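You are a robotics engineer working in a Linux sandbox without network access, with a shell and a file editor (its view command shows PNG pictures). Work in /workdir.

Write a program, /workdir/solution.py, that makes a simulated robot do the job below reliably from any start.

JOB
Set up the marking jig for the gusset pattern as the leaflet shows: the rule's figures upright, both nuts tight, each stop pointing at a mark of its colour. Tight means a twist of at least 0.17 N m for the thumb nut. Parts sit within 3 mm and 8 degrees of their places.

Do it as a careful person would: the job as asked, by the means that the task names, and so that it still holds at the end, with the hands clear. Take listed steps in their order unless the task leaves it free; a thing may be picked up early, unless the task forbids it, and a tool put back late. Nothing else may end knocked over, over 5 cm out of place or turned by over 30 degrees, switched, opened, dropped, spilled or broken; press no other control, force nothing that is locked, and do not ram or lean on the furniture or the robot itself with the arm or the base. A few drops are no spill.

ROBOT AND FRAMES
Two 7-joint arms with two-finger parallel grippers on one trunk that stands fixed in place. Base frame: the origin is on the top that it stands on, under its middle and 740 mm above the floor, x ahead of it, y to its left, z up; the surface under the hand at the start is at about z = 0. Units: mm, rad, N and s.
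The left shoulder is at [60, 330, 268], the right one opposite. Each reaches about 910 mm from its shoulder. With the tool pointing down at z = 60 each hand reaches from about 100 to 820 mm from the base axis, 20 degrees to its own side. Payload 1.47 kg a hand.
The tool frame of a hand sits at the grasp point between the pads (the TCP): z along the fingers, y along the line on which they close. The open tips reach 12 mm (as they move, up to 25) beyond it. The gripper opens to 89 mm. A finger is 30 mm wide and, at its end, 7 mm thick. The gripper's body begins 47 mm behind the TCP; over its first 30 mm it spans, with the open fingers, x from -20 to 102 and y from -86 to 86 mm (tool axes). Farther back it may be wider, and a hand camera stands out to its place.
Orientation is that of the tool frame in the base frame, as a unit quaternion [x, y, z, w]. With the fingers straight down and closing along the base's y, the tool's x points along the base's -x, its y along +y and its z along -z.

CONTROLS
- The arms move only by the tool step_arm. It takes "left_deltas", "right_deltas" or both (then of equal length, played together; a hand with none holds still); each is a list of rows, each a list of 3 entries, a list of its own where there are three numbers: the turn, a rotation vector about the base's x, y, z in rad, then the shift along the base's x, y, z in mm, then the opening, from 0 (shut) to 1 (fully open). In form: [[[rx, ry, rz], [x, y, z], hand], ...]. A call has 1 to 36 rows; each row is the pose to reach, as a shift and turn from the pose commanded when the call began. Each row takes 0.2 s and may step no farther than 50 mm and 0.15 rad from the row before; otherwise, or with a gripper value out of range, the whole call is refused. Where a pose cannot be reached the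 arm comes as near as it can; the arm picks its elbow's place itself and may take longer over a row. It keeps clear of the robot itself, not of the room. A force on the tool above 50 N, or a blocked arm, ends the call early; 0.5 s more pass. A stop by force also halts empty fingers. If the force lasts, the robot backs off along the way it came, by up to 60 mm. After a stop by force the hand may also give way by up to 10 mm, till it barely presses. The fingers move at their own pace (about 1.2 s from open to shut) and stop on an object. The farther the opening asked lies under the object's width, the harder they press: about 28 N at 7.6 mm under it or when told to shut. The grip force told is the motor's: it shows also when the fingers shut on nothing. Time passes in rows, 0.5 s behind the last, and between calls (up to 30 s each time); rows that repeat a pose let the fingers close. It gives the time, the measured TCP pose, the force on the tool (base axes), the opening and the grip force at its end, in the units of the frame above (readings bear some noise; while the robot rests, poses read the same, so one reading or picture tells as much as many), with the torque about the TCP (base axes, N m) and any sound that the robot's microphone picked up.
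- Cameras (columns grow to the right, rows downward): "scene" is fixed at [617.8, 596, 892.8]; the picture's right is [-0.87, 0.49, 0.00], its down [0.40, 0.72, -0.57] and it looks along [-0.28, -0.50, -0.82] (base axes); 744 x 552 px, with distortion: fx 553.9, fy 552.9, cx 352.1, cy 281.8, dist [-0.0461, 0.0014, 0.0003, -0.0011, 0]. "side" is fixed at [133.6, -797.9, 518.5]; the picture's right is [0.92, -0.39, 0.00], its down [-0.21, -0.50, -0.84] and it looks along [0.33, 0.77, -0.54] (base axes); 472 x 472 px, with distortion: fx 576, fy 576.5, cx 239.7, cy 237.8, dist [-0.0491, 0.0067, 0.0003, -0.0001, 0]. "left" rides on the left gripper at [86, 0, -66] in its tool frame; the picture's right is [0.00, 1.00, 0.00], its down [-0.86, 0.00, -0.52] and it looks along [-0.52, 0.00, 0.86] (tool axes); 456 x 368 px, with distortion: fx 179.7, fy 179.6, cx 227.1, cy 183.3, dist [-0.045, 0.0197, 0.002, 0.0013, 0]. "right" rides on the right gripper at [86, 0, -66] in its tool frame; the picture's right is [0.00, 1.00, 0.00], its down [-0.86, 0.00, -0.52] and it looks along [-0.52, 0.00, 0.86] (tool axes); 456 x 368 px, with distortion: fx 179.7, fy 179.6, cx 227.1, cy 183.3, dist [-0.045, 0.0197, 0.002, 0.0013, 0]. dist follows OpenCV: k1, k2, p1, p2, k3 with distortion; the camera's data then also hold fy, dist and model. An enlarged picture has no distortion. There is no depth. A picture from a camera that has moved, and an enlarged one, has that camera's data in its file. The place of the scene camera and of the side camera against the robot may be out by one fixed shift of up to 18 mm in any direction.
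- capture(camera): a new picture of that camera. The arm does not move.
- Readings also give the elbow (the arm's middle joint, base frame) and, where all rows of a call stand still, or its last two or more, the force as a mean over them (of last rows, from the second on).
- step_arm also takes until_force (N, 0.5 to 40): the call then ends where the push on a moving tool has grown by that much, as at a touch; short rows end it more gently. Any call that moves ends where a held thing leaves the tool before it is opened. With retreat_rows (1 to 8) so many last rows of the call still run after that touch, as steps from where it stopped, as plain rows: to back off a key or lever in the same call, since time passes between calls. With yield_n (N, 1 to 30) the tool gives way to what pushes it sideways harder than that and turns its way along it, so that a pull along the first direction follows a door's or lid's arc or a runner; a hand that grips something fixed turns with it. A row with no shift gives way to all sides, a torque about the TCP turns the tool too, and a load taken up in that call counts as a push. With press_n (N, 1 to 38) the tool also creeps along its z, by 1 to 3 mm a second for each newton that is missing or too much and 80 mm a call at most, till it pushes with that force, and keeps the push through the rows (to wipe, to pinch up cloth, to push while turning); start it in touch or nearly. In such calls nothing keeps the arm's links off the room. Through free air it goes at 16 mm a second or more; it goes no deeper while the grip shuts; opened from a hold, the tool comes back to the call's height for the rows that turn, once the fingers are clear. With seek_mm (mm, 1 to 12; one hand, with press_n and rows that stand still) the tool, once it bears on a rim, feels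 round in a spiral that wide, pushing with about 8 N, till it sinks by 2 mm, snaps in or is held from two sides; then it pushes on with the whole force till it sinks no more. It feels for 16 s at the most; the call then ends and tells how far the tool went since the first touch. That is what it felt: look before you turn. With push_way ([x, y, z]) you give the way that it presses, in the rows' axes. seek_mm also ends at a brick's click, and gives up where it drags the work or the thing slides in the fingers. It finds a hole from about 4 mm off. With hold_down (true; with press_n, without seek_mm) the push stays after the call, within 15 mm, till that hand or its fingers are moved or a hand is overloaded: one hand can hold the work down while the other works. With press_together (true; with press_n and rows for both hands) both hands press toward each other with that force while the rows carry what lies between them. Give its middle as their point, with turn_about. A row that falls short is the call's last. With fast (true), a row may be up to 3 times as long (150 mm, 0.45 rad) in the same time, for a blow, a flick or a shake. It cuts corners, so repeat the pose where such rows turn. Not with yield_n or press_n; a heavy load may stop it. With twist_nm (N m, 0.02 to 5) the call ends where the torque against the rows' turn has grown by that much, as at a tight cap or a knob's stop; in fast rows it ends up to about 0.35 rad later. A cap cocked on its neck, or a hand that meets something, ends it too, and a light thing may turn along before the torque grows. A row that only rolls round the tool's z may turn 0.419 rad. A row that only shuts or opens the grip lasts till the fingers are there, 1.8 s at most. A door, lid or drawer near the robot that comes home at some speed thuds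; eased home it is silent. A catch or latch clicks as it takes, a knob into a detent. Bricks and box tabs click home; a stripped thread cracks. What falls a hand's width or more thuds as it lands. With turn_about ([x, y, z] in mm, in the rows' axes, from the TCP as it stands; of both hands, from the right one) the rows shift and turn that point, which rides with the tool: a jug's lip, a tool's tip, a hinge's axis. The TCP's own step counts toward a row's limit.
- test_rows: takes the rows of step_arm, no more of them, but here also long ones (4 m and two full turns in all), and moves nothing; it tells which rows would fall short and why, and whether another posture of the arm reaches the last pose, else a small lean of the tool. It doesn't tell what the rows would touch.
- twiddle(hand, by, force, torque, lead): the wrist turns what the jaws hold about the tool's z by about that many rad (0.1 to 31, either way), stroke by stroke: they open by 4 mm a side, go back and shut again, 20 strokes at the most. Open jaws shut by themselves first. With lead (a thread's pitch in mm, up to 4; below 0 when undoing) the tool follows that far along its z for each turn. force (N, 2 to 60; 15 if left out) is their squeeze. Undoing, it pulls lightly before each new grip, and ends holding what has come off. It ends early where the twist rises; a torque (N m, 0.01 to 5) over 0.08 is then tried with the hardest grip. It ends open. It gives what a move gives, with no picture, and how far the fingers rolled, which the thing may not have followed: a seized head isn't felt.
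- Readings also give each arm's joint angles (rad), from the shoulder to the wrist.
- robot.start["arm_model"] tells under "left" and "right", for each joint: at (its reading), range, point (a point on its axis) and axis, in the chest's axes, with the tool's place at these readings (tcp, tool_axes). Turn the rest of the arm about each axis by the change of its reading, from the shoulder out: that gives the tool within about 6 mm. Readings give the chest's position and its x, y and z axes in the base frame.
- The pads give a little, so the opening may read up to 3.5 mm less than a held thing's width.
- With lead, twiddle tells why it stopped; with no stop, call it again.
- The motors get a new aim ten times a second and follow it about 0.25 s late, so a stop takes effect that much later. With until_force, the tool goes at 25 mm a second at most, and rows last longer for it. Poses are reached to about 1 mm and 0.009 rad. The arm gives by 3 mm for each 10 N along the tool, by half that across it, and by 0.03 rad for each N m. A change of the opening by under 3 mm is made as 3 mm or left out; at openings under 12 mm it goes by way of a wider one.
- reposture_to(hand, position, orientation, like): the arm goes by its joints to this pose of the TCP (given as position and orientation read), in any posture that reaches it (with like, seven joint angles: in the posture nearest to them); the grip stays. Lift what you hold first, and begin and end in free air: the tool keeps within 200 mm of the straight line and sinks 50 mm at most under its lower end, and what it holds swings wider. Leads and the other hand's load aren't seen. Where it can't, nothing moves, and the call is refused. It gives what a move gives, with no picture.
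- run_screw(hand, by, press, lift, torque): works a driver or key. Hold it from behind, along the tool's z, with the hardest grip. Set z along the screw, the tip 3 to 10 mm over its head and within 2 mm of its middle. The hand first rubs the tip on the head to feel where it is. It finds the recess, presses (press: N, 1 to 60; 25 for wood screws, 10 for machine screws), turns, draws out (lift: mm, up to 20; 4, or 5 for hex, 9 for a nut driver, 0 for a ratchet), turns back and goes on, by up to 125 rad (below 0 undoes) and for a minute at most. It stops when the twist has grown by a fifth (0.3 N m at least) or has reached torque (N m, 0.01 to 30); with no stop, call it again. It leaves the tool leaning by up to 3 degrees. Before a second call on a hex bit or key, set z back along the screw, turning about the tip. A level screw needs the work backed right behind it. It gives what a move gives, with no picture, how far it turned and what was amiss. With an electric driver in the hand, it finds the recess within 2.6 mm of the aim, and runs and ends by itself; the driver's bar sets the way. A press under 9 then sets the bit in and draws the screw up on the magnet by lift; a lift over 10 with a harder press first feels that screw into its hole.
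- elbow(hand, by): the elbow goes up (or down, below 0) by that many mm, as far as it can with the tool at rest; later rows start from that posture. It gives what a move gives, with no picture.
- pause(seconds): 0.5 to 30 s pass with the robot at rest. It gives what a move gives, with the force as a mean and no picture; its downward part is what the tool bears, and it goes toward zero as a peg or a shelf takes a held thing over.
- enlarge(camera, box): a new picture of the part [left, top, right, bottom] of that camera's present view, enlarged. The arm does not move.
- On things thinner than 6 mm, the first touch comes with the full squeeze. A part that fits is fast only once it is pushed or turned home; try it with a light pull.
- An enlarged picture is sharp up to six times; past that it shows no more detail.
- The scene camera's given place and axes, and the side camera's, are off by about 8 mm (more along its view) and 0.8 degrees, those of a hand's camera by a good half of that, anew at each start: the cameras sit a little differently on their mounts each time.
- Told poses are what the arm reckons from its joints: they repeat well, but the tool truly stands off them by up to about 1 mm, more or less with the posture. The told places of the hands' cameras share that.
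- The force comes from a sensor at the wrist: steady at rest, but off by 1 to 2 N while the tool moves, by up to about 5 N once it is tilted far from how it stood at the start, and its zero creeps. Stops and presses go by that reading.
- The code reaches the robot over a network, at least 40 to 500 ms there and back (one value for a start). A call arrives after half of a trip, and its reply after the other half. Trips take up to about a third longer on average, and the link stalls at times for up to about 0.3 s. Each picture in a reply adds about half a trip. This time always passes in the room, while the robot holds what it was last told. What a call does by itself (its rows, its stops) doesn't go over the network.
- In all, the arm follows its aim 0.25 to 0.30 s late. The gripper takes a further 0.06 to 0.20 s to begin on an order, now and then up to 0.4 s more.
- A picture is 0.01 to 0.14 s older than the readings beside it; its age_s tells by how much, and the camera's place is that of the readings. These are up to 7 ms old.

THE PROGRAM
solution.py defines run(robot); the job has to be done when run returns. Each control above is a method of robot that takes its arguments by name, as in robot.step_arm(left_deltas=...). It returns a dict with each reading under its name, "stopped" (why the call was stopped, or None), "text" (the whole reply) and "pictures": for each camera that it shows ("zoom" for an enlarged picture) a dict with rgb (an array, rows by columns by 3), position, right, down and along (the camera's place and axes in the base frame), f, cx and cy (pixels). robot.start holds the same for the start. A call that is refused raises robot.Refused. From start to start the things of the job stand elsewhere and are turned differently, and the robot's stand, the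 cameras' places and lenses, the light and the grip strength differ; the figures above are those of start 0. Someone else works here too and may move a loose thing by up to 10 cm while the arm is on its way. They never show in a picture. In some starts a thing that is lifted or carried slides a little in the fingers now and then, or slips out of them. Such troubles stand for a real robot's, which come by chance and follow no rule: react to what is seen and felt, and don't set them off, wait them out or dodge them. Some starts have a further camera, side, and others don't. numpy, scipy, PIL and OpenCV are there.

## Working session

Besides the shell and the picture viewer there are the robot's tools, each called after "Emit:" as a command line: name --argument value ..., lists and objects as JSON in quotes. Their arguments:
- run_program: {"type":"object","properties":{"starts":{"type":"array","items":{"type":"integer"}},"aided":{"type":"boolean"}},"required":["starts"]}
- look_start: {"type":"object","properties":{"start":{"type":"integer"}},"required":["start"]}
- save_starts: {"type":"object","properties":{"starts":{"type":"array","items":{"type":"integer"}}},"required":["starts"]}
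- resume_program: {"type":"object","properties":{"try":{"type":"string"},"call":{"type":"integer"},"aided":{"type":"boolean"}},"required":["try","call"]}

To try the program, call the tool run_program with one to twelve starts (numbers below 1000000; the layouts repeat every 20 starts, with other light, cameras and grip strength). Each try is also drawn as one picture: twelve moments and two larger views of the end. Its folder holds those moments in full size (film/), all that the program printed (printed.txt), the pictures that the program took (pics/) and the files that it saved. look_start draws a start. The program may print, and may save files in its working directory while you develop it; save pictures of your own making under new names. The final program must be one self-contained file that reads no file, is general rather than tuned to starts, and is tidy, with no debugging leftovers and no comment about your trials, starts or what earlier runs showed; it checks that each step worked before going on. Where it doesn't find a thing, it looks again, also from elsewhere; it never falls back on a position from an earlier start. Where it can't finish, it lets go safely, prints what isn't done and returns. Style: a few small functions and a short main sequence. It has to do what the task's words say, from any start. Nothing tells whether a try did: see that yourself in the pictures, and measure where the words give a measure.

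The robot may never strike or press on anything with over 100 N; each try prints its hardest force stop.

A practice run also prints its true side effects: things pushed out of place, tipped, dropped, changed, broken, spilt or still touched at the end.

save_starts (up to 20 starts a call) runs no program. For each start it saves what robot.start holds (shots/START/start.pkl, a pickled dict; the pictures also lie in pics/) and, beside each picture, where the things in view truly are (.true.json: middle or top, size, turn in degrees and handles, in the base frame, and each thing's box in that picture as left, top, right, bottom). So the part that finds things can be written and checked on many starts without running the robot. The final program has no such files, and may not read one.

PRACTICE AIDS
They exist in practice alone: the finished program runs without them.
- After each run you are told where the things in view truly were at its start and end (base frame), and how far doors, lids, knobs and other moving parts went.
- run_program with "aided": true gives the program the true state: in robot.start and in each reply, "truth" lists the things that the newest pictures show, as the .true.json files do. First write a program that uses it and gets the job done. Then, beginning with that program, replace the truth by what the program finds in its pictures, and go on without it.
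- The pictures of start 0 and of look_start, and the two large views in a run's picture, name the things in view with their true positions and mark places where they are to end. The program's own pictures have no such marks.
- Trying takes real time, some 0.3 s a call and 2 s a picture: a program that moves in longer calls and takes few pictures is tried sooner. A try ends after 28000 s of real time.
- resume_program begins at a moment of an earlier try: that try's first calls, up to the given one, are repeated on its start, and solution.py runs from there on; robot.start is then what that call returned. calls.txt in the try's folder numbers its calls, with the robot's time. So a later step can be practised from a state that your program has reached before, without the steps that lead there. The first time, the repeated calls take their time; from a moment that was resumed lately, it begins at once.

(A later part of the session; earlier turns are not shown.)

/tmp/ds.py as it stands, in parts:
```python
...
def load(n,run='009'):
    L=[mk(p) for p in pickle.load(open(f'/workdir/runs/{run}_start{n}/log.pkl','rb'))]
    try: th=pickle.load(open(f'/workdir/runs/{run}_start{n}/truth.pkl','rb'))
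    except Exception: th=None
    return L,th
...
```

```bash
cd /workdir; cat /tmp/g.sh; /tmp/g.sh 029 84 0 2000 190 | head -150
```

```text
#!/bin/bash
# g.sh RUN START FROM TO  -> condensed dev.txt between call numbers
awk -v a=$3 -v b=$4 '{n=substr($0,2,4)+0; if(n>=a&&n<=b)print}' /workdir/runs/$1_start$2/dev.txt | sed -E 's/stop step_arm (left|right) stopped in row ([0-9]+) \((left|right) hand\): the force on the tool changed by as much as was asked; the commanded pose now ?l?i? ?/touch r\2 /; s/ +/ /g; s/\[ /[/g; s/ttilt/tt/; s/\| no truth near//' | cut -c1-${5:-190}
[16 32] elbow right q[-0.3 -0.5 -0.5 2.3 -0.2 1.3 0.2] [-35.1 -323. 550.1]
[34 64] camera right True [315.9 21.2 0. ] yaw-95.5 up0.0 [1.5 -2. 3.6]
[37 73] REFUSED reposture_to it found no way there; nothing moved
[40 78] elbow left q[-0.3 -0.5 -0.5 2.3 -0.2 1.3 0.2] [-37. 324.9 549. ]
[52 102] camera left True [316. 20.3 0. ] yaw-95.6 up0.0 [2.4 2. 5.6]
[79 133] jig d[0. 0. 0.] a0.00
[79 133] locate rule at [338. 356. 23.] m0.81 [339.2 357.5 21.5] yaw5.5 up0.0 5.0s | err [0.2 0.5 -0. ] tyaw 5.0 tt 0
[79 133] locate pattern at [331. 434. 22.] m0.84 [332.6 435.4 21.1] yaw5.5 up1.0 3.8s | err [0.6 0.4 0.1] tyaw 5.0 tt 0
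[79 133] locate pencil at [235. 286. 61.] m0.82 [235.2 286.9 5.6] yaw-1.2 up0.0 7.2s | err [0.2 -0.1 -1.4] tyaw -85.0 tt 0
[79 133] locate fence at [261. 292. 20.] m0.77 [270. 291.1 17.9] yaw143.1 up90.0 12.3s | err [0.1 0.3 -0.1] tyaw 172.0 tt 90
[79 133] locate weight at [415. 304. 20.] m0.20 [408.4 292.2 23.4] yaw61.9 up109.5 3.3s 
[79 133] locate yellow stop at [415. 304. 20.] m0.60 [416.2 300.7 12.2] yaw116.8 up23.4 9.7s 
[79 133] locate nut at [415. 304. 20.] m0.91 [414.4 304.4 12.5] yaw18.3 up0.0 0.8s | err [0.4 0.4 -0.5] tyaw -85.0 tt 0
[79 133] locate weight at [495. 285. 20.] m0.18 [487.9 286.5 39.8] yaw9.9 up90.0 3.0s 
[79 133] locate yellow stop at [495. 285. 20.] m0.53 [501.5 282.5 12. ] yaw-126.8 up36.7 4.2s 
[79 133] locate nut at [495. 285. 20.] m0.83 [496.6 284.2 10.6] yaw-114.6 up0.0 2.3s 
[85 179] elbow right q[-3. 0.6 2.3 2.3 -0.5 1.4 0.4] [-80.9 -389. 524. ]
[124 209] jig d[0. 0. 0.] a0.00
[124 209] locate try square at [223. -330. 20.] m0.78 [220.2 -309.4 7.7] yaw-146.3 up0.0 9.7s | err [0.1 -0.3 0. ] tyaw -146.0 tt 0
[124 209] locate weight at [378. -399. 20.] m0.85 [379. -400.9 6.8] yaw120.8 up0.0 6.5s | err [1. 0.1 -0. ] tyaw -107.0 tt 0
[124 209] locate weight at [275. -420. 20.] m0.81 [275.2 -422.1 6.1] yaw13.4 up0.0 8.7s | err [0.2 -0.1 -0.7] tyaw 52.0 tt 0
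[124 209] locate yellow stop at [275. -420. 20.] m0.19 [283.6 -424.6 21. ] yaw-94.8 up90.0 2.6s 
[124 209] locate yellow stop at [447. -361. 20.] m0.84 [440.8 -361.5 19.1] yaw142.0 up0.0 1.5s | err [0.6 1.1 0. ] tyaw 143.0 tt 0
[124 209] locate yellow stop at [455. -229. 20.] m0.87 [449.8 -232.7 20.9] yaw-80.6 up0.0 0.9s | err [0.4 0.5 -0.2] tyaw -81.0 tt 0
[124 209] locate red stop at [497. -294. 20.] m0.84 [490.7 -295.5 19.4] yaw-79.4 up0.0 1.6s | err [0.2 0.7 0.3] tyaw -80.0 tt 0
[124 209] locate red stop at [329. -304. 20.] m0.91 [327.6 -305.5 18.9] yaw-101.6 up0.0 1.0s | err [0.1 0.4 -0.2] tyaw -102.0 tt 0
[124 209] locate red stop at [443. -441. 20.] m0.87 [446.7 -443.3 20.5] yaw73.1 up180.0 1.0s | err [0.4 1. 0.6] tyaw 73.0 tt 180
[124 209] locate blue stop at [547. -369. 20.] m0.78 [544.4 -369.4 12.1] yaw137.7 up1.3 8.1s | err [0.4 0.9 0. ] tyaw 139.0 tt 0
[124 209] locate blue stop at [378. -242. 20.] m0.84 [374.6 -244.4 20.8] yaw-81.4 up0.0 1.6s | err [0.1 0.9 -0.3] tyaw -81.0 tt 0
[124 209] searched; missing [] leaflet [549.9 108.1 0. ] yaw2.0 up0.0 trays ['[3.376e+02 3.760e+02 1.000e-01] yaw5.4 up0.0', '[349.3 -324.4 0. ] yaw9.0 up0.0']
[130 263] elbow left q[-0.3 -0.5 -0.5 2.3 -0.2 1.3 0.2] [-36.1 323.9 550. ]
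[132 263] LEG rule left from [339.2 357.5 21.5] yaw5.5 up0.0 w30.0/41 gc0.0 lean0>0 str 0.8 0.1 tight 0.3 0.8 SEAT [338.9 18.1 20. ] yaw-95.6 up0.0 0.2s
[135 268] see rule m0.90 d[1.1 -0. 0.3] a0.2 [340.3 357.5 21.8] yaw5.4 up0.2 | err [1.3 0.5 0.3] tyaw 5.0 tt 0
[137 274] see rule m0.86 d[-0. -0.1 -0.4] a0.1 [340.3 357.3 21.4] yaw5.4 up0.2 | err [1.3 0.3 -0.1] tyaw 5.0 tt 0
[139 284] grip 27.5 -> 30.0 3.9N F[-0.2 0.3 0.1] at [340.4 357.3 39.9] q[0.1 -0.2 -0.2 2.9 -0.1 0.4 0.1]
[139 284] TROUBLE in take the fingers missed the rule
[140 286] grip 41.0 -> 40.7 0.1N F[-0.1 0.2 0.4] at [340.4 357.3 39.9] q[0.1 -0.2 -0.2 2.9 -0.1 0.4 0.1]
[154 310] jig d[0. 0. 0.] a0.00
[154 310] locate rule at [340. 357. 23.] m0.81 [338.9 357.9 21. ] yaw5.6 up0.0 4.5s | err [-0.1 -0.1 -0.5] tyaw 5.0 tt 0
[154 310] searched; missing [] leaflet [549.9 108.1 0. ] yaw2.0 up0.0 trays ['[3.372e+02 3.759e+02 1.000e-01] yaw5.4 up0.0', '[349.3 -324.4 0. ] yaw9.0 up0.0']
[156 310] LEG rule left from [338.9 357.9 21. ] yaw5.6 up0.0 w30.0/41 gc0.0 lean0>0 str 0.7 0.0 tight 0.3 0.8 SEAT [338.9 18.1 20. ] yaw-95.6 up0.0 0.1s
[159 324] see rule m0.86 d[-0.5 -0.2 0. ] a0.1 [338.3 357.8 21. ] yaw5.4 up0.0 | err [-0.7 -0.2 -0.5] tyaw 5.0 tt 0
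[161 328] see rule m0.84 d[-0. -0.2 0.4] a0.1 [338.3 357.6 21.4] yaw5.4 up0.1 | err [-0.7 -0.4 -0.1] tyaw 5.0 tt 0
[163 339] grip 27.5 -> 30.0 3.7N F[0.3 0.1 0.5] at [338.3 357.6 39.9] q[0.1 -0.2 -0.3 2.9 -0.1 0.4 0.1]
[163 339] TROUBLE in take the fingers missed the rule
[164 341] grip 41.0 -> 40.7 0.0N F[0.1 0. 0.2] at [338.3 357.6 39.9] q[0.1 -0.2 -0.3 2.9 -0.1 0.4 0.1]
[178 366] jig d[0. 0. 0.] a0.00
[178 366] locate rule at [338. 358. 23.] m0.82 [339.1 358.1 21.3] yaw5.5 up0.0 3.2s | err [0.1 0.1 -0.2] tyaw 5.0 tt 0
[178 366] searched; missing [] leaflet [549.9 108.1 0. ] yaw2.0 up0.0 trays ['[3.377e+02 3.760e+02 1.000e-01] yaw5.4 up0.0', '[349.3 -324.4 0. ] yaw9.0 up0.0']
[180 366] LEG rule left from [339.1 358.1 21.3] yaw5.5 up0.0 w30.0/41 gc0.0 lean0>0 str 3.8 0.3 tight 0.3 0.8 SEAT [338.9 18.1 20. ] yaw-95.6 up0.0 0.1s
[183 376] see rule m0.86 d[0.3 -0.5 -0.2] a0.1 [339.4 357.6 21.1] yaw5.4 up0.1 | err [0.4 -0.4 -0.4] tyaw 5.0 tt 0
[185 381] see rule m0.87 d[0.1 0.2 0.5] a0.2 [339.5 357.8 21.6] yaw5.4 up0.3 | err [0.5 -0.2 0.1] tyaw 5.0 tt 0
[187 392] grip 27.5 -> 30.0 4.9N F[0. 0.1 0.5] at [339.6 357.8 40.1] q[-0.6 -0.2 0.6 2.9 0.3 0.5 2.9]
[187 392] TROUBLE in take the fingers missed the rule
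[188 393] grip 41.0 -> 40.7 0.1N F[-0.2 0.1 0.3] at [339.6 357.8 40.1] q[-0.6 -0.2 0.6 2.9 0.3 0.5 2.9]
[203 423] jig d[0. 0. 0.] a0.00
[203 423] locate rule at [340. 358. 23.] m0.82 [339. 357.6 21.2] yaw5.7 up0.0 4.1s | err [0. 0.6 -0.3] tyaw 6.0 tt 0
[203 423] searched; missing [] leaflet [549.9 108.1 0. ] yaw2.0 up0.0 trays ['[3.375e+02 3.760e+02 1.000e-01] yaw5.4 up0.0', '[349.3 -324.4 0. ] yaw9.0 up0.0']
[205 423] LEG rule left from [339. 357.6 21.2] yaw5.7 up0.0 w30.0/41 gc0.0 lean0>0 str 0.7 0.0 tight 0.3 0.8 SEAT [338.9 18.1 20. ] yaw-95.6 up0.0 0.1s
[208 436] see rule m0.89 d[1. 0.4 0.5] a0.2 [340. 358. 21.6] yaw5.7 up0.2 | err [1. 1. 0.1] tyaw 6.0 tt 0
[210 441] see rule m0.84 d[0. -0.2 -0.3] a0.1 [340.1 357.8 21.3] yaw5.7 up0.3 | err [1.1 0.8 -0.2] tyaw 6.0 tt 0
[212 452] grip 27.5 -> 30.0 4.5N F[-0.1 0. 0.4] at [340.1 357.8 39.9] q[0.2 -0.2 -0.4 2.9 -0.2 0.4 0.1]
[212 452] TROUBLE in take the fingers missed the rule
[213 454] grip 41.0 -> 40.7 0.1N F[-0.1 0. 0.2] at [340.1 357.8 39.9] q[0.2 -0.2 -0.4 2.9 -0.2 0.4 0.1]
[227 478] jig d[0. 0. 0.] a0.00
[227 478] locate rule at [340. 358. 23.] m0.81 [339. 357.6 21.2] yaw5.9 up0.0 4.6s | err [-0. 0.6 -0.3] tyaw 6.0 tt 0
[227 478] searched; missing [] leaflet [549.9 108.1 0. ] yaw2.0 up0.0 trays ['[3.374e+02 3.758e+02 1.000e-01] yaw5.4 up0.0', '[349.3 -324.4 0. ] yaw9.0 up0.0']
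[229 478] LEG rule left from [339. 357.6 21.2] yaw5.9 up0.0 w30.0/41 gc0.0 lean0>0 str 3.8 0.3 tight 0.3 0.8 SEAT [338.9 18.1 20. ] yaw-95.6 up0.0 0.1s
[233 497] see rule m0.87 d[0.3 -0.4 -0.1] a0.2 [339.3 357.2 21.1] yaw5.8 up0.1 | err [0.3 0.2 -0.4] tyaw 6.0 tt 0
[235 502] see rule m0.88 d[0.2 -0. 0.5] a0.2 [339.5 357.2 21.6] yaw5.8 up0.3 | err [0.5 0.2 0.1] tyaw 6.0 tt 0
[237 508] grip 27.5 -> 30.0 5.4N F[0.2 -0.1 0.3] at [339.6 357.2 40.1] q[1.1 -0.8 -1.4 2.8 -1.1 0.9 -2.3]
[242 522] see rule m0.80 d[0.3 1. -0.9] a0.3 [339.1 19.2 58.8] yaw-96.2 up0.1 | err [0.1 0.2 -0.7] tyaw -96.0 tt 0
[242 522] jig d[0.1 0. -0.1] a0.06
[244 524] see rule m0.79 d[-0.1 -0.1 -0. ] a0.0 [339. 18.1 41.5] yaw-95.7 up0.2 | err [0. 0.1 0. ] tyaw -96.0 tt 0
[244 524] TROUBLE in deliver the rule has slipped
[245 527] grip 41.0 -> 40.5 0.1N F[0. 0.1 0.2] at [338.8 17.1 61. ] q[0.8 0.1 0.1 2.4 -0. 0.6 2.3]
[259 554] jig d[0. 0. 0.] a0.00
[259 554] locate rule at [339. 18. 26.] m0.84 [338.6 17.9 20.2] yaw-95.5 up0.0 2.4s | err [-0.4 -0.1 -0.3] tyaw -96.0 tt 0
[259 554] searched; missing [] leaflet [549.9 108.1 0. ] yaw2.0 up0.0 trays ['[3.374e+02 3.758e+02 1.000e-01] yaw5.4 up0.0', '[349.3 -324.4 0. ] yaw9.0 up0.0']
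[259 554] PLACED rule off 0.6
[261 554] LEG nut left from [414.4 304.4 12.5] yaw93.3 up0.0 w24.0/35 gc-0.0 lean0>0 str 0.0 0.1 tight 0.3 0.0 SEAT [355.3 185.4 29. ] yaw-125.6 up0.0 1.3s
[264 568] see nut m0.92 d[-0.5 -0.2 0.2] a0.0 [413.8 304.2 12.7] yaw93.3 up0.0 | err [-0.2 0.2 -0.3] tyaw -85.0 tt 0
[266 573] see nut m0.94 d[0.1 -0.2 0.5] a0.1 [413.9 304. 13.3] yaw93.4 up0.0 | err [-0.1 0.1 0.2] tyaw -85.0 tt 0
[268 580] grip 16.0 -> 23.9 21.6N F[-0.1 0. 0.5] at [413.9 304.1 41. ] q[1.9 -0.1 -1.8 2.7 -0.1 0.5 -1.3]
[272 588] see nut m0.89 d[0.2 -0.2 -0.2] a0.2 [355.2 184.7 59.4] yaw-126.0 up0.1 | err [0.2 -0.4 0.3] tyaw 56.0 tt 0
[273 588] jig d[0.2 -0.5 -0.1] a0.05
[275 592] see nut m0.90 d[0.1 -0.1 -0. ] a0.1 [355.9 184.5 41.7] yaw-125.5 up0.2 | err [0.9 -0.5 0.6] tyaw 57.0 tt 0
[276 592] jig d[0. -0.2 0. ] a0.02
[277 596] touch r10 [355.6, 185.5, 57.9] [0.2, -0.2, 0.5] 
[278 598] feel short 2.5 at [355.6 185.5 57.9] F[0.1 -0.2 0.5]
[279 600] grip 35.0 -> 35.1 0.1N F[0.1 -0.1 0.3] at [355.6 185.5 57.9] q[2.2 0.9 -1.7 2.6 1.2 1. 0.6]
[282 604] see nut m0.81 d[-0.2 0.6 0.1] a1.9 [355.5 185.2 29. ] yaw-125.6 up2.0 | err [0.5 -0. -0. ] tyaw 57.0 tt 0
[282 604] PLACED nut off 0.7
[283 604] STROKES left 2.62
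[286 608] jig d[-0.1 0.7 0.1] a0.05
[288 613] jig d[0.2 -0.3 0.1] a0.01
[292 628] stroke 2.6 False [355.5 185.8 51.5]
[295 643] stroke 2.6 False [355.7 185.4 51.6]
[298 658] stroke 2.6 False [355.6 185.3 51.4]
[301 673] stroke 2.6 False [355.7 185.2 51.8]
[304 688] stroke 2.6 False [355.5 185.4 51.5]
[307 704] stroke 2.6 False [355.4 184.9 51.3]
[310 718] stroke 2.6 False [355.5 185.2 51.5]
[313 734] stroke 2.6 False [355.4 185.1 51.3]
[316 749] stroke 2.6 False [355.5 185.1 52.2]
[319 764] stroke 2.6 False [355.4 184.8 51.7]
[322 780] stroke 2.6 False [355.3 184.9 51.6]
[325 795] stroke 2.6 False [355.3 185.2 51.3]
[328 810] stroke 2.6 False [355.5 184.8 51.4]
[331 826] stroke 2.6 False [355.6 184.5 51.6]
[334 841] stroke 2.6 False [355.1 185.9 51.7]
[337 859] stroke 2.6 False [356.4 184.7 51.2]
[340 886] stroke 2.6 False [355.6 184.7 51.5]
[343 902] stroke 2.6 False [356. 184.3 51.8]
[346 930] stroke 2.6 False [355.5 184.7 50.9]
[349 944] stroke 0.7 False [356. 185.4 51.9]
[350 945] grip 36.0 -> 36.0 0.2N F[0.4 0.1 0.1] at [356. 185.4 51.9] q[2.2 0.6 -1.7 2.7 0.9 0.8 0. ]
[353 950] jig d[-0.1 0.6 0. ] a0.09
[354 950] see nut m0.80 d[0.2 -0.2 0.7] a0.1 [355.4 185.4 23.9] yaw-95.5 up0.1 | err [0.4 0.4 0.9] tyaw 47.0 tt 0
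[354 950] TROUBLE in screw_on a nut is not tight
[366 971] elbow right q[-0.3 -0.5 -0.4 2.3 -0.2 1.3 0.2] [-33.9 -321.9 550.9]
[372 975] jig d[0. 0. 0.] a0.00
[372 975] RESURVEY [3.157e+02 2.050e+01 -1.000e-01] yaw-95.5 up0.0 ['[3.363e+02 3.762e+02 -2.000e-01] yaw5.4 up0.1', '[348.9 -323.5 -0.6] yaw8.9 up0.1']
[411 1013] jig d[0. 0. 0.] a0.00
[411 1013] locate try square at [229. -326. 20.] m0.79 [220.3 -309.2 7.8] yaw-146.2 up0.0 10.1s | err [0.3 -0.1 0.2] tyaw -146.0 tt 0
[411 1013] locate weight at [277. -419. 20.] m0.80 [275.3 -422. 5.7] yaw-60.6 up0.0 8.5s | err [0.3 -0. -1.1] tyaw 52.0 tt 0
[411 1013] locate yellow stop at [277. -419. 20.] m0.30 [280.2 -410.2 15.4] yaw30.4 up45.8 3.1s 
[411 1013] locate nut at [277. -419. 20.] m0.26 [270.5 -413.9 19. ] yaw-175.0 up50.9 2.0s 
[411 1013] locate weight at [380. -399. 20.] m0.85 [379.4 -400.8 6.3] yaw-46.8 up0.0 1.1s | err [1.4 0.2 -0.5] tyaw -107.0 tt 0
[411 1013] locate yellow stop at [447. -232. 20.] m0.88 [449.9 -232.3 21.2] yaw-80.8 up0.0 1.0s | err [0.4 0.9 0.1] tyaw -81.0 tt 0
[411 1013] locate yellow stop at [440. -363. 20.] m0.86 [440.9 -361.3 19. ] yaw142.6 up0.0 0.9s | err [0.6 1.3 -0.1] tyaw 143.0 tt 0
[411 1013] locate red stop at [446. -440. 20.] m0.88 [446.8 -443.1 20.3] yaw73.2 up180.0 1.0s | err [0.4 1.2 0.4] tyaw 73.0 tt 180
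[411 1013] locate red stop at [322. -307. 20.] m0.93 [327.9 -305.3 19.2] yaw-102.1 up0.0 1.0s | err [0.5 0.6 0.1] tyaw -102.0 tt 0
[411 1013] locate red stop at [489. -297. 20.] m0.87 [490.7 -295.2 19.2] yaw-79.3 up0.0 1.5s | err [0.3 1. 0.1] tyaw -80.0 tt 0
[411 1013] locate blue stop at [546. -368. 20.] m0.80 [544.5 -369.4 12.1] yaw138.3 up0.0 2.9s | err [0.5 1. 0. ] tyaw 139.0 tt 0
[411 1013] locate blue stop at [370. -244. 20.] m0.85 [374.7 -244.2 21.1] yaw-81.3 up0.0 1.5s | err [0.2 1.1 -0. ] tyaw -81.0 tt 0
[417 1064] elbow left q[-0.3 -0.5 -0.5 2.3 -0.2 1.3 0.2] [-34.8 324.1 549.8]
[438 1088] jig d[0. 0. 0.] a0.00
[438 1088] locate pattern at [331. 435. 22.] m0.81 [332.7 435.4 21.2] yaw5.5 up0.9 5.3s | err [0.7 0.4 0.2] tyaw 5.0 tt 0
[438 1088] locate pencil at [234. 287. 61.] m0.81 [235.3 287.1 5.4] yaw-1.8 up0.0 7.0s | err [0.3 0.1 -1.6] tyaw -85.0 tt 0
[438 1088] locate fence at [259. 292. 20.] m0.76 [270.1 291.2 18. ] yaw133.1 up90.0 12.0s | err [0.1 0.4 0. ] tyaw 172.0 tt 90
[438 1088] locate nut at [496. 286. 20.] m0.83 [496.5 284.2 10.4] yaw-139.5 up0.0 1.3s 
[451 1145] elbow right q[-0.3 -0.5 -0.5 2.3 -0.2 1.3 0.2] [-34.1 -323.2 550.1]
[469 1174] elbow left q[-0.3 -0.5 -0.5 2.3 -0.2 1.3 0.2] [-35. 325. 550.1]
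[487 1201] elbow right q[-0.3 -0.5 -0.5 2.3 -0.2 1.3 0.2] [-36.9 -326.1 549. ]
[505 1232] elbow left q[-0.3 -0.5 -0.5 2.3 -0.2 1.3 0.2] [-33.9 323.9 550. ]
[511 1237] searched; missing ['nut'] leaflet [549.9 108.1 0. ] yaw2.0 up0.0 trays ['[3.374e+02 3.761e+02 -2.000e-01] yaw5.4 up0.1', '[349.5 -324.6 -0.6] yaw9.0 up0.1']
[513 1237] LEG nut left from [496.5 284.2 10.4] yaw100.5 up0.0 w24.0/35 gc-0.0 lean0>0 str 0.0 0.2 tight 0.4 0.0 SEAT [354.8 185.5 28.8] yaw69.5 up0.0 0.8s
[516 1249] see nut m0.82 d[-0.3 0.1 -0.2] a0.0 [496.2 284.3 10.2] yaw100.5 up0.0 
[518 1254] see nut m0.82 d[-0.1 -0.3 0.6] a3.0 [496.1 284. 10.9] yaw103.5 up0.1 
```

View /workdir/runs/029_start84/film.png

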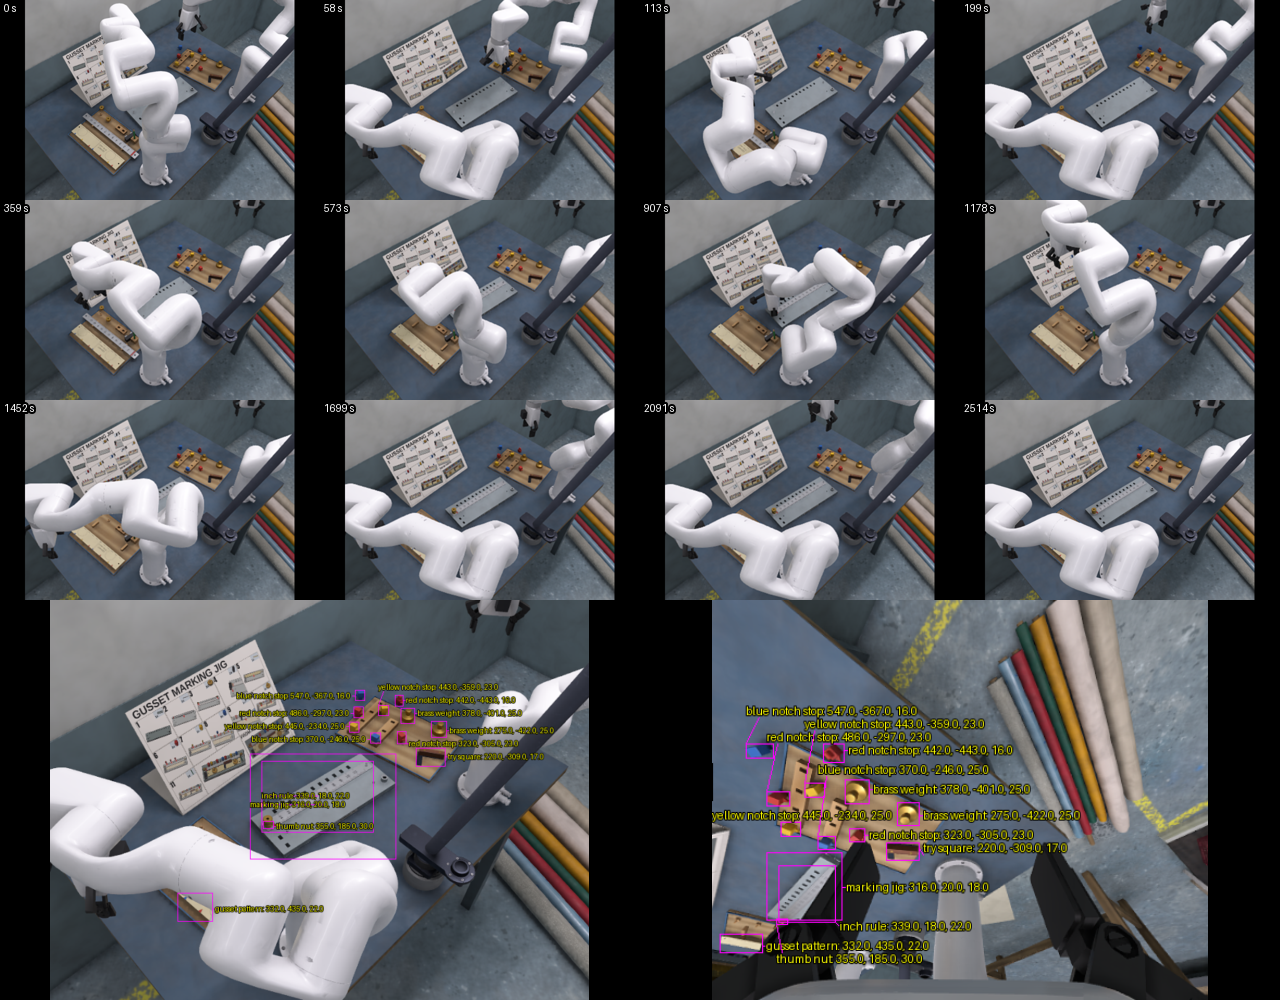

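```bash
cd /workdir; /tmp/g.sh 029 84 518 2000 190 | grep -v locate | head -70; sed -n '330,352p' runs/029_start84/calls.txt | cut -c1-300; ls runs/029_start84
```

```text
[518 1254] see nut m0.82 d[-0.1 -0.3 0.6] a3.0 [496.1 284. 10.9] yaw103.5 up0.1 
[520 1261] grip 16.0 -> 23.9 21.4N F[0.6 0.1 0.3] at [496.1 284. 38.6] q[0. 0.2 0.1 2.4 -0. 0.5 -1.2]
[524 1268] see nut m0.86 d[-0.4 -0.2 0.1] a0.2 [354.5 186. 59.4] yaw69.5 up0.1 
[525 1268] jig d[0.2 -0.2 0.1] a0.04
[527 1271] see nut m0.82 d[-0.1 -0.2 0.2] a0.1 [354.5 183.8 41.8] yaw69.4 up0.2 | err [-0.5 -1.2 18.8] tyaw 47.0 tt 0
[528 1271] jig d[-0.1 -0.2 -0. ] a0.05
[530 1274] see nut m0.81 d[-0.3 -0.6 0.6] a0.2 [354.7 185.1 41.1] yaw69.4 up0.4 | err [-0.4 0.1 18.1] tyaw 47.0 tt 0
[531 1274] jig d[-0. 0.5 -0.1] a0.02
[532 1277] touch r5 [356.5, 186.6, 64.5] [0.1, 0.3, 0.5] 
[533 1279] feel short 10.4 at [356.6 186.6 64.5] F[0.2 0. 0.1]
[534 1280] touch r3 [356.7, 186.5, 64.5] [0.5, 0.1, 0.2] 
[535 1282] feel short 10.4 at [356.7 186.5 64.5] F[0.6 -0.1 0.3]
[536 1283] touch r4 [356.6, 186.6, 64.5] [0.2, 0.3, 0.7] 
[537 1285] feel short 10.4 at [356.7 186.5 64.5] F[0.1 0.3 0.4]
[540 1303] SEEK [347.4 190.3 62. ] F[0.2 -3. 8.2]
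[542 1306] feel short 5.5 at [353.7 188.4 68.9] F[0.4 0. -0.2]
[543 1306] see nut m0.86 d[0.5 1.4 3.1] a0.4 [353.1 188.8 45.2] yaw69.4 up1.0 | err [-1.8 3.7 22.1] tyaw 47.0 tt 0
[544 1306] jig d[0.2 -0.2 0.1] a0.05
[546 1309] see nut m0.83 d[-0. -0.2 0.3] a0.3 [355.5 185.2 41.6] yaw69.8 up0.4 | err [0.4 0.2 18.6] tyaw 47.0 tt 0
[547 1309] jig d[0. -0.1 0.1] a0.02
[548 1313] touch r5 [355.5, 185.4, 61.3] [0.5, -0.1, -0.1] 
[549 1314] feel short 10.4 at [355.5 185.3 61.3] F[0.4 -0.2 -0.2]
[550 1316] touch r4 [355.6, 185.5, 60.4] [0.0, 0.2, 1.2] 
[551 1318] feel short 9.5 at [355.6 185.5 60.4] F[-0.3 0.5 1.1]
[552 1320] touch r5 [355.6, 185.4, 60.4] [-0.6, 0.3, 1.8] 
[553 1321] feel short 9.5 at [355.6 185.4 60.4] F[-0.5 0.4 1.6]
[554 1329] stop step_arm left stopped in row 1 (left hand): it sank and bears again, or is held from two sides; the commanded pose is now th [352.5, 184.4, 61.5] [-0.8, 0.8, 3.4] 
[556 1332] SEEK [352.6 184.3 61.5] F[-0.5 0.8 3.4]
[558 1333] see nut m0.86 d[-0. -0.1 0.2] a0.3 [355.7 184.9 46.3] yaw69.3 up0.2 | err [0.7 -0.2 23.2] tyaw 48.0 tt 0
[559 1333] jig d[0. 0. 0.1] a0.01
[561 1336] see nut m0.82 d[-0.1 -0.2 0.1] a0.1 [354.9 185.4 41.6] yaw69.3 up0.4 | err [-0.2 0.4 18.6] tyaw 48.0 tt 0
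[562 1336] jig d[-0.2 0.1 -0.2] a0.01
[563 1340] touch r6 [355.9, 185.9, 60.3] [0.0, 0.3, 1.1] 
[564 1341] feel short 9.9 at [355.9 185.9 60.3] F[0. 0.5 1. ]
[565 1343] touch r4 [356.0, 185.9, 60.2] [-0.2, 0.5, 1.6] 
[566 1344] feel short 9.8 at [356. 185.9 60.2] F[-0.4 0.6 1.3]
[567 1346] touch r4 [356.0, 185.9, 60.2] [-0.5, 0.5, 1.6] 
[568 1348] feel short 9.8 at [356. 185.9 60.2] F[-0.7 0.7 1.6]
[569 1355] stop step_arm left stopped in row 1 (left hand): it sank and bears again, or is held from two sides; the commanded pose is now th [353.9, 185.6, 61.2] [0.9, -0.2, 1.0] 
[571 1358] SEEK [353.8 185.6 60.9] F[1.9 -0.5 1. ]
[572 1359] TROUBLE in deliver the nut does not go in
[575 1367] touch r17 [496.7, 285.5, 36.0] [0.4, 0.1, 1.0] 
[576 1368] feel short 36.0 at [496.7 285.5 36. ] F[0.2 0.1 0.7]
[577 1370] grip 35.0 -> 34.4 0.1N F[0.3 0.1 0.5] at [496.7 285.5 36. ] q[0. 0.2 0.1 2.4 0. 0.5 -1.3]
[591 1392] jig d[0. 0. 0.] a0.00
[604 1423] elbow right q[-0.3 -0.5 -0.5 2.3 -0.2 1.3 0.2] [-32.8 -324. 550.9]
[622 1452] elbow left q[-0.3 -0.5 -0.5 2.3 -0.2 1.3 0.2] [-36.9 325.9 548.9]
[640 1479] elbow right q[-0.3 -0.5 -0.5 2.3 -0.2 1.3 0.2] [-34.9 -323. 550. ]
[658 1508] elbow left q[-0.3 -0.5 -0.5 2.3 -0.2 1.3 0.2] [-35. 325. 549.9]
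[664 1513] searched; missing ['nut'] leaflet [549.9 108.1 0. ] yaw2.0 up0.0 trays ['[3.374e+02 3.761e+02 -2.000e-01] yaw5.4 up0.1', '[349.5 -324.6 -0.6] yaw9.0 up0.1']
[666 1513] LEG nut left from [496.9 284.2 10.9] yaw112.8 up0.0 w24.0/35 gc-0.0 lean0>0 str 0.0 0.2 tight 0.3 0.0 SEAT [355.1 185.4 28.8] yaw-140.6 up0.0 0.6s
[669 1524] see nut m0.83 d[-0.3 -0. -0.2] a0.1 [496.6 284.2 10.7] yaw112.7 up0.0 
[671 1529] see nut m0.82 d[0. -0.2 0.3] a0.1 [496.7 284. 11. ] yaw112.8 up0.0 
[673 1536] grip 16.0 -> 23.9 21.0N F[0.6 0.3 0.5] at [496.7 284. 38.8] q[-0. 0.2 0.1 2.4 -0.1 0.5 -1. ]
[677 1544] see nut m0.84 d[0.3 -0.1 -0. ] a0.2 [355.3 185.4 59.5] yaw-141.0 up0.1 
[678 1544] jig d[0.1 -0.5 -0.2] a0.07
[680 1548] see nut m0.78 d[-0.5 -0.5 -0.6] a0.3 [355.1 183.9 40.6] yaw-140.5 up0.4 | err [0.1 -1.1 17.6] tyaw 48.0 tt 0
[681 1548] jig d[0.2 -0.2 0. ] a0.03
[683 1551] see nut m0.77 d[-0.3 -0.2 -0.4] a0.2 [354.5 185.3 40.2] yaw-140.5 up0.4 | err [-0.5 0.3 17.1] tyaw 48.0 tt 0
[684 1551] jig d[-0.2 -0.2 -0.1] a0.12
[685 1554] touch r5 [354.5, 185.4, 64.9] [0.6, 0.1, 0.8] 
[686 1556] feel short 9.0 at [354.5 185.4 64.9] F[0.4 0.1 0.7]
[687 1557] touch r3 [354.4, 185.5, 64.8] [0.3, 0.3, 0.8] 
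[688 1559] feel short 8.9 at [354.5 185.4 64.8] F[0.2 0.2 0.8]
[689 1561] touch r4 [354.6, 185.4, 64.6] [0.1, 0.1, 1.3] 
[690 1562] feel short 8.7 at [354.6 185.4 64.6] F[0.6 0. 0.3]
[693 1583] SEEK [358.3 187. 59.9] F[-1.9 0.6 7.7]
[694 1584] grip 35.0 -> 34.4 0.0N F[0.5 0.2 0.7] at [358.3 187. 59.9] q[0.1 -0.1 0.4 2.7 0.1 0.5 1.1]
[697 1589] see nut m0.81 d[0.3 0.2 -0.1] a0.1 [354.9 184.9 28.6] yaw-140.4 up0.1 | err [-0.1 -0.1 5.6] tyaw 48.0 tt 0
[697 1589] PLACED nut off 0.4
330 825.5 s pause
331 830.4 s step_arm
332 840.0 s twiddle
333 841.4 s pause
334 846.4 s step_arm
335 857.3 s twiddle
336 858.7 s pause
337 863.6 s step_arm
338 884.9 s twiddle
339 886.4 s pause
340 890.2 s step_arm
341 900.8 s twiddle
342 902.2 s pause
343 907.1 s step_arm
344 929.0 s twiddle
345 930.4 s pause
346 934.3 s step_arm
347 942.5 s twiddle
348 944.1 s pause
349 945.2 s step_arm
350 947.8 s step_arm
351 949.7 s step_arm
352 950.1 s enlarge
calls.txt
dev.txt
film
film.png
log.pkl
pics
printed.txt
solution.py
```

```bash
cd /workdir; for d in runs/02[3679]_start*; do echo -n "$d  "; grep -h "grip 27.5\|grip 16.0" $d/dev.txt | head -2 | awk '{for(i=1;i<=NF;i++) if($i ~ /N$/) printf "%s ", $i}'; echo -n " strokes: "; grep -c "stroke " $d/dev.txt | tr '\n' ' '; grep "stroke " $d/dev.txt | awk '{for(i=1;i<=NF;i++) if($i=="stroke") printf "%s", ($(i+2)=="True"?"T":".")}'; echo; done
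```

```text
runs/023_start21  18.3N 22.0N  strokes: 34 ...............TT...............T.
runs/023_start23  18.2N 27.6N  strokes: 96 ..............T.................................................................................
runs/023_start25  18.5N 26.9N  strokes: 34 ...............T................T.
runs/023_start26  17.4N 26.5N  strokes: 33 ..............TT...............T.
runs/023_start28  18.5N 27.3N  strokes: 32 ..............T...............T.
runs/023_start29  17.5N 26.7N  strokes: 32 ..............T...............T.
runs/023_start31  18.2N 21.5N  strokes: 0 
runs/023_start32  18.9N 23.5N  strokes: 44 ................T.........................T.
runs/023_start33  16.4N 21.3N  strokes: 34 ...............T................TT
runs/023_start36  18.0N 16.9N  strokes: 33 ...............T...............TT
runs/023_start37  18.1N 18.5N  strokes: 34 ...............TT...............T.
runs/023_start38  18.9N 27.7N  strokes: 33 ..............T................T.
runs/026_start40  18.3N 27.5N  strokes: 33 ..............TT...............T.
runs/026_start41  18.8N 19.7N  strokes: 34 ...............T................T.
runs/026_start42  18.6N 27.4N  strokes: 32 ..............TT..............T.
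runs/026_start43  18.3N 27.3N  strokes: 32 ..............TT..............T.
runs/026_start44  18.3N 24.0N  strokes: 32 ..............T...............TT
runs/026_start47  17.9N 18.9N  strokes: 16 ..............T.
runs/026_start50  18.3N 22.4N  strokes: 32 ..............T...............T.
runs/026_start51  17.3N 21.2N  strokes: 90 .......................................................................T................T.
runs/026_start53  16.2N 27.1N  strokes: 32 ..............TT..............TT
runs/026_start54  17.3N 25.3N  strokes: 32 ..............T...............T.
runs/026_start55  18.5N 21.8N  strokes: 33 ..............T................T.
runs/026_start59  18.6N 27.4N  strokes: 34 ...............T................TT
runs/027_start60  18.3N 21.8N  strokes: 34 ...............T................T.
runs/027_start62  18.4N 18.0N  strokes: 0 
runs/027_start63  17.6N 17.7N  strokes: 34 ...............T................T.
runs/027_start65  17.8N 26.7N  strokes: 32 ..............T...............T.
runs/027_start66  17.8N 21.8N  strokes: 35 ................T................T.
runs/027_start67  17.5N 17.0N  strokes: 33 ..............T................T.
runs/027_start68  18.3N 27.5N  strokes: 32 ..............T...............TT
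runs/027_start71  18.5N 26.9N  strokes: 91 ........................................................................T................T.
runs/027_start72  17.7N 24.9N  strokes: 42 ..............TT........................TT
runs/027_start75  18.2N 27.5N  strokes: 33 ..............T................T.
runs/027_start77  17.4N 25.8N  strokes: 33 ...............T...............T.
runs/027_start78  18.4N 27.5N  strokes: 34 ..............T.................T.
runs/029_start80  18.6N 27.5N  strokes: 34 ...............T................T.
runs/029_start81  18.3N 27.6N  strokes: 33 ..............TT...............T.
runs/029_start82  18.5N 27.2N  strokes: 34 ...............T................T.
runs/029_start83  18.5N 28.4N  strokes: 33 ...............T...............TT
runs/029_start84  3.9N 3.7N  strokes: 23 .....................T.
runs/029_start87  18.5N 27.5N  strokes: 34 ...............T................T.
runs/029_start89  17.9N 21.7N  strokes: 32 ..............T...............T.
runs/029_start90  18.2N 26.9N  strokes: 33 ..............T................T.
runs/029_start91  18.3N 27.3N  strokes: 91 ........................................................................T................T.
runs/029_start93  16.6N 27.1N  strokes: 34 ...............T................T.
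runs/029_start94  18.6N 17.4N  strokes: 34 ...............T................T.
runs/029_start95  17.1N 25.8N  strokes: 35 ..............T..................T.
```

```bash
cd /workdir; for n in 80 81 82 83 84 87 89; do echo "== $n"; grep -h "grip " runs/029_start$n/dev.txt | grep -v " 0\.[0-9]N" | sed -E 's/ F\[.*//' | awk '{printf "%s>%s:%s ", $(NF-3), $(NF-1), $NF}'; echo; done; python - <<'E'
import pickle
for n in (80,84):
    L=pickle.load(open(f'runs/029_start{n}/log.pkl','rb'))
    s=L[0][1]
    print(n, s['text'][:1500] if 'text' in s else list(s)); print()
E
/tmp/g.sh 029 84 697 800 190 | grep -v locate | head -30
```

```text
== 80
27.5>30.1:18.6N 16.0>23.6:27.5N 16.0>23.6:27.1N 47.5>56.0:27.4N 55.5>58.0:17.5N 7.6>16.0:22.8N 7.6>16.0:19.9N 11.5>20.0:22.0N 11.5>20.0:22.1N 11.5>20.0:22.6N 7.6>16.0:18.9N 11.5>20.0:21.9N 11.5>20.0:22.8N 5.2>14.0:21.2N 5.2>14.0:24.2N 11.2>18.7:19.1N 11.2>18.7:19.8N -0.6>7.9:27.8N 
== 81
27.5>30.1:18.3N 16.0>23.4:27.6N 16.0>23.4:27.5N 47.5>56.0:27.8N 55.5>58.1:17.8N 7.6>16.1:19.6N 7.6>16.1:19.0N 11.5>19.9:27.6N 7.6>16.1:20.3N 11.5>19.9:27.9N 7.6>16.1:20.5N 11.5>19.9:22.5N 7.6>16.1:19.3N 5.2>14.0:20.7N 11.2>18.9:28.0N 11.2>18.9:20.0N -0.6>8.0:28.1N 
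== 82
27.5>30.0:18.5N 16.0>23.9:27.2N 16.0>23.6:27.4N 16.0>23.9:27.9N 9.7>18.1:23.2N 47.5>56.0:27.7N 47.5>56.0:27.5N 47.5>56.0:27.4N 55.5>58.0:17.9N 7.6>16.0:22.9N 11.5>19.9:22.7N 11.5>19.9:21.7N 11.5>19.9:22.1N 7.6>16.0:19.6N 7.6>16.0:22.5N 11.5>19.9:28.0N 11.5>19.9:28.2N 63.4>72.0:27.4N 11.2>18.8:20.0N 11.2>18.8:19.9N -0.6>8.0:28.2N 
== 83
27.5>29.9:18.5N 16.0>23.6:28.4N 16.0>23.6:27.9N 16.0>23.6:27.2N 16.0>24.0:27.8N 16.0>23.6:26.8N 47.5>55.9:27.0N 55.5>58.0:17.6N 7.6>16.0:20.7N 23.8>32.0:27.6N 11.5>20.1:27.7N 7.6>16.0:20.3N 7.6>16.0:19.5N 20.5>28.7:27.5N 11.5>20.1:22.0N 7.6>16.0:19.2N 11.5>20.1:22.0N 7.6>16.0:18.5N 11.5>20.1:22.1N 11.5>20.1:22.0N 23.8>32.0:27.5N 11.5>20.1:28.1N 7.6>16.0:20.6N 5.2>13.9:24.3N 11.2>18.9:27.5N 11.2>18.9:28.4N -0.6>8.0:27.9N 
== 84
27.5>30.0:3.9N 27.5>30.0:3.7N 27.5>30.0:4.9N 27.5>30.0:4.5N 27.5>30.0:5.4N 16.0>23.9:21.6N 16.0>23.9:21.4N 16.0>23.9:21.0N 
== 87
27.5>30.1:18.5N 16.0>23.7:27.5N 16.0>24.0:26.8N 47.5>56.0:27.6N 55.5>57.9:17.6N 7.6>16.0:24.0N 7.6>16.0:19.2N 11.5>19.8:22.3N 11.5>19.8:22.5N 11.5>19.8:22.4N 11.5>19.8:21.8N 7.6>16.0:18.8N 7.6>16.0:21.0N 7.6>16.0:19.4N 11.5>19.8:21.2N 7.6>16.0:18.1N 5.2>14.1:24.3N 11.2>18.9:27.8N 11.2>18.9:19.5N -0.6>8.0:28.3N 
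== 89
27.5>30.0:17.9N 16.0>23.7:21.7N 16.0>23.7:21.8N 47.5>56.1:27.6N 55.5>57.9:18.3N 7.6>15.9:28.0N 7.6>15.9:19.6N 7.6>15.9:27.5N 11.5>20.1:28.2N 11.5>20.1:22.1N 11.5>20.1:21.6N 7.6>15.9:19.6N 5.2>14.1:20.1N 11.2>18.9:21.7N 11.2>18.9:21.2N -0.6>8.1:28.4N 
80 time_s: 0.0
left_position: [426.9, 176.6, 303.4]
left_orientation: [0.001, 1.0, 0.001, -0.001]
left_contact_force: [0.0, 0.0, 0.0]
left_moment: [0.0, 0.0, 0.0]
left_width: 88.7
left_gripper_force: 0.1
left_joint angles: [0.688, -0.284, -0.255, 2.107, -0.073, 1.312, -2.681]
left_elbow: [42.2, 361.1, 564.1]
right_position: [402.7, -228.2, 275.8]
right_orientation: [-0.001, 1.0, 0.0, 0.0]
right_contact_force: [0.0, 0.0, 0.0]
right_moment: [0.0, 0.0, 0.0]
right_width: 88.7
right_gripper_force: 0.1
right_joint angles: [1.339, -0.661, -0.824, 2.276, -0.478, 1.377, -2.409]
right_elbow: [63.0, -487.0, 520.9]
chest position: [-0.0, -0.1, 268.0]
chest axes: [[1.0, 0.0004, 0.0], [-0.0004, 1.0, 0.0], [0.0, 0.0, 1.0]]

84 time_s: 0.0
left_position: [437.1, 152.1, 285.1]
left_orientation: [-0.001, 1.0, 0.0, 0.0]
left_contact_force: [0.0, 0.0, 0.0]
left_moment: [0.0, 0.0, 0.0]
left_width: 88.8
left_gripper_force: 0.0
left_joint angles: [0.696, -0.211, -0.232, 2.094, -0.051, 1.253, -2.656]
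left_elbow: [59.0, 347.1, 564.9]
right_position: [399.2, -233.1, 272.6]
right_orientation: [-0.002, 1.0, 0.001, 0.001]
right_contact_force: [0.0, 0.0, 0.0]
right_moment: [0.0, 0.0, 0.0]
right_width: 88.8
right_gripper_force: 0.1
right_joint angles: [1.326, -0.684, -0.819, 2.297, -0.49, 1.375, -2.409]
right_elbow: [58.9, -492.1, 517.8]
chest position: [0.0, 0.1, 268.1]
chest axes: [[1.0, 0.0004, 0.0], [-0.0004, 1.0, 0.0], [0.0, 0.0, 1.0]]

[697 1589] see nut m0.81 d[0.3 0.2 -0.1] a0.1 [354.9 184.9 28.6] yaw-140.4 up0.1 | err [-0.1 -0.1 5.6] tyaw 48.0 tt 0
[697 1589] PLACED nut off 0.4
[698 1589] STROKES left 2.62
[701 1593] jig d[-0.1 0.6 0.1] a0.19
[703 1598] jig d[0.3 -0.2 0.2] a0.03
[707 1615] stroke 2.6 False [354.9 184.5 52. ]
[709 1637] stop twiddle left the twist at the wrist rose to the torque asked for [354.8, 185.2, 51.1] [0.5, 0.3, 0.5] 
[710 1638] stroke 2.6 True [354.8 185.2 51.1]
[713 1651] stroke 0.7 False [355.3 185. 52. ]
[714 1652] grip 36.0 -> 36.8 0.1N F[0.3 0.3 0.5] at [355.3 185. 52. ] q[0.1 -0.1 0.3 2.8 0.1 0.5 0.7]
[717 1656] jig d[0. 0.5 0. ] a0.06
[718 1656] see nut m0.45 d[0.1 -0.3 -0.2] a0.1 [355.3 185.2 22.9] yaw-95.6 up0.1 | err [0.3 0.1 -0.2] tyaw 46.0 tt 0
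[718 1656] TROUBLE in screw_on the nut does not lie as expected
[730 1679] elbow right q[-0.3 -0.5 -0.5 2.3 -0.2 1.3 0.2] [-36. -324. 549.9]
[736 1685] jig d[0. 0. 0.] a0.00
[736 1685] RESURVEY [315.8 19.4 0. ] yaw-95.6 up0.0 ['[337.7 376.1 -0. ] yaw5.4 up0.0', '[349.6 -324.6 -0.4] yaw9.1 up0.1']
[775 1724] jig d[0. 0. 0.] a0.00
[781 1775] elbow left q[-0.3 -0.5 -0.5 2.3 -0.2 1.3 0.2] [-34.8 324. 550.1]
[799 1798] jig d[0. 0. 0.] a0.00
```

```bash
cd /workdir; cat /tmp/head.py | tail -50; echo ------; cat /tmp/x.py; sed -n '325,340p' runs/029_start84/calls.txt
```

```text
# experiment harness: resume with the bench restored from a run's log
import os, pickle
exec("".join(open('/workdir/src/'+f).read() for f in sorted(os.listdir('/workdir/src')) if f.endswith('.py')))
_full_run=run
KK={k.name:k for k in KINDS}
def restore(robot,run_,n,call):
    import json
    LOG=pickle.load(open(f'/workdir/runs/{run_}_start{n}/log.pkl','rb'))
    s0=[e for e in LOG if e[0]=='start']
    s0=s0[0][1] if s0 else pickle.load(open(f'/workdir/shots/{n%20}/start.pkl','rb'))
    spy=_Spy(robot); now=dict(robot.start); spy.start=s0; _S['n']=call
    b=Bench(spy); st=[e for e in LOG if e[0]=='state' and e[1]<=call][-1]; s=st[2]; b.top=st[3]
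    s=s[(run_ if "run_" in dir() else run)>"025":]; b.jig=Thing(JIG,s[2][1]); b.set_leaflet(s[3][1]); b.trays=[Thing(LEFT_TRAY,s[4][1]),Thing(RIGHT_TRAY,s[5][1])]
    b.parts=[Thing(KK[k].shape,T,KK[k],pl) for k,T,pl in s[6:]]
    vs=[m for e in LOG if e[0]=='locate' for m in e[4]]
    for arm in b.arms:
        m=max(vs,key=lambda m:m['tool'][1,3]*arm.outward); arm.mount,arm.grey=m['mount'],m['grey']
        arm.settle(); arm.asked=min(arm.opening,OPEN); arm.parked=abs(arm.pose[1,3])>590 and arm.pose[2,3]>270
    return b
def true(name): return [(t['centre'],t['yaw'],t.get('tilt')) for t in _S['truth'] if name in t['name']]
def run(robot):
    try: experiment(robot)
    except Exception: _say(_tb.format_exc()); raise
    finally: _pk.dump(_LOG, open("log.pkl", "wb"))
------
def experiment(robot):
    b=restore(robot,'027',60,133)
    rule=b.loose(RULE)[0]
    for k,(x,yaw) in enumerate(((250,-90),(240,-80),(250,-100),(245,-90))):
        rule=b.loose(RULE)[0]
        leg=choose_leg(b,[(rule,[End(flat(x,20,0,np.radians(yaw)),8)])])
        _leg(leg,0)
        try: move(b,leg)
        except Trouble as t: print(t)
        search(b); print(k,true('rule'))
    put_in_place(b,RULE,flat(0,23,20)); print(true('rule'))
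325 799.8 s step_arm
326 808.6 s twiddle
327 810.0 s pause
328 814.8 s step_arm
329 824.0 s twiddle
330 825.5 s pause
331 830.4 s step_arm
332 840.0 s twiddle
333 841.4 s pause
334 846.4 s step_arm
335 857.3 s twiddle
336 858.7 s pause
337 863.6 s step_arm
338 884.9 s twiddle
339 886.4 s pause
340 890.2 s step_arm
```

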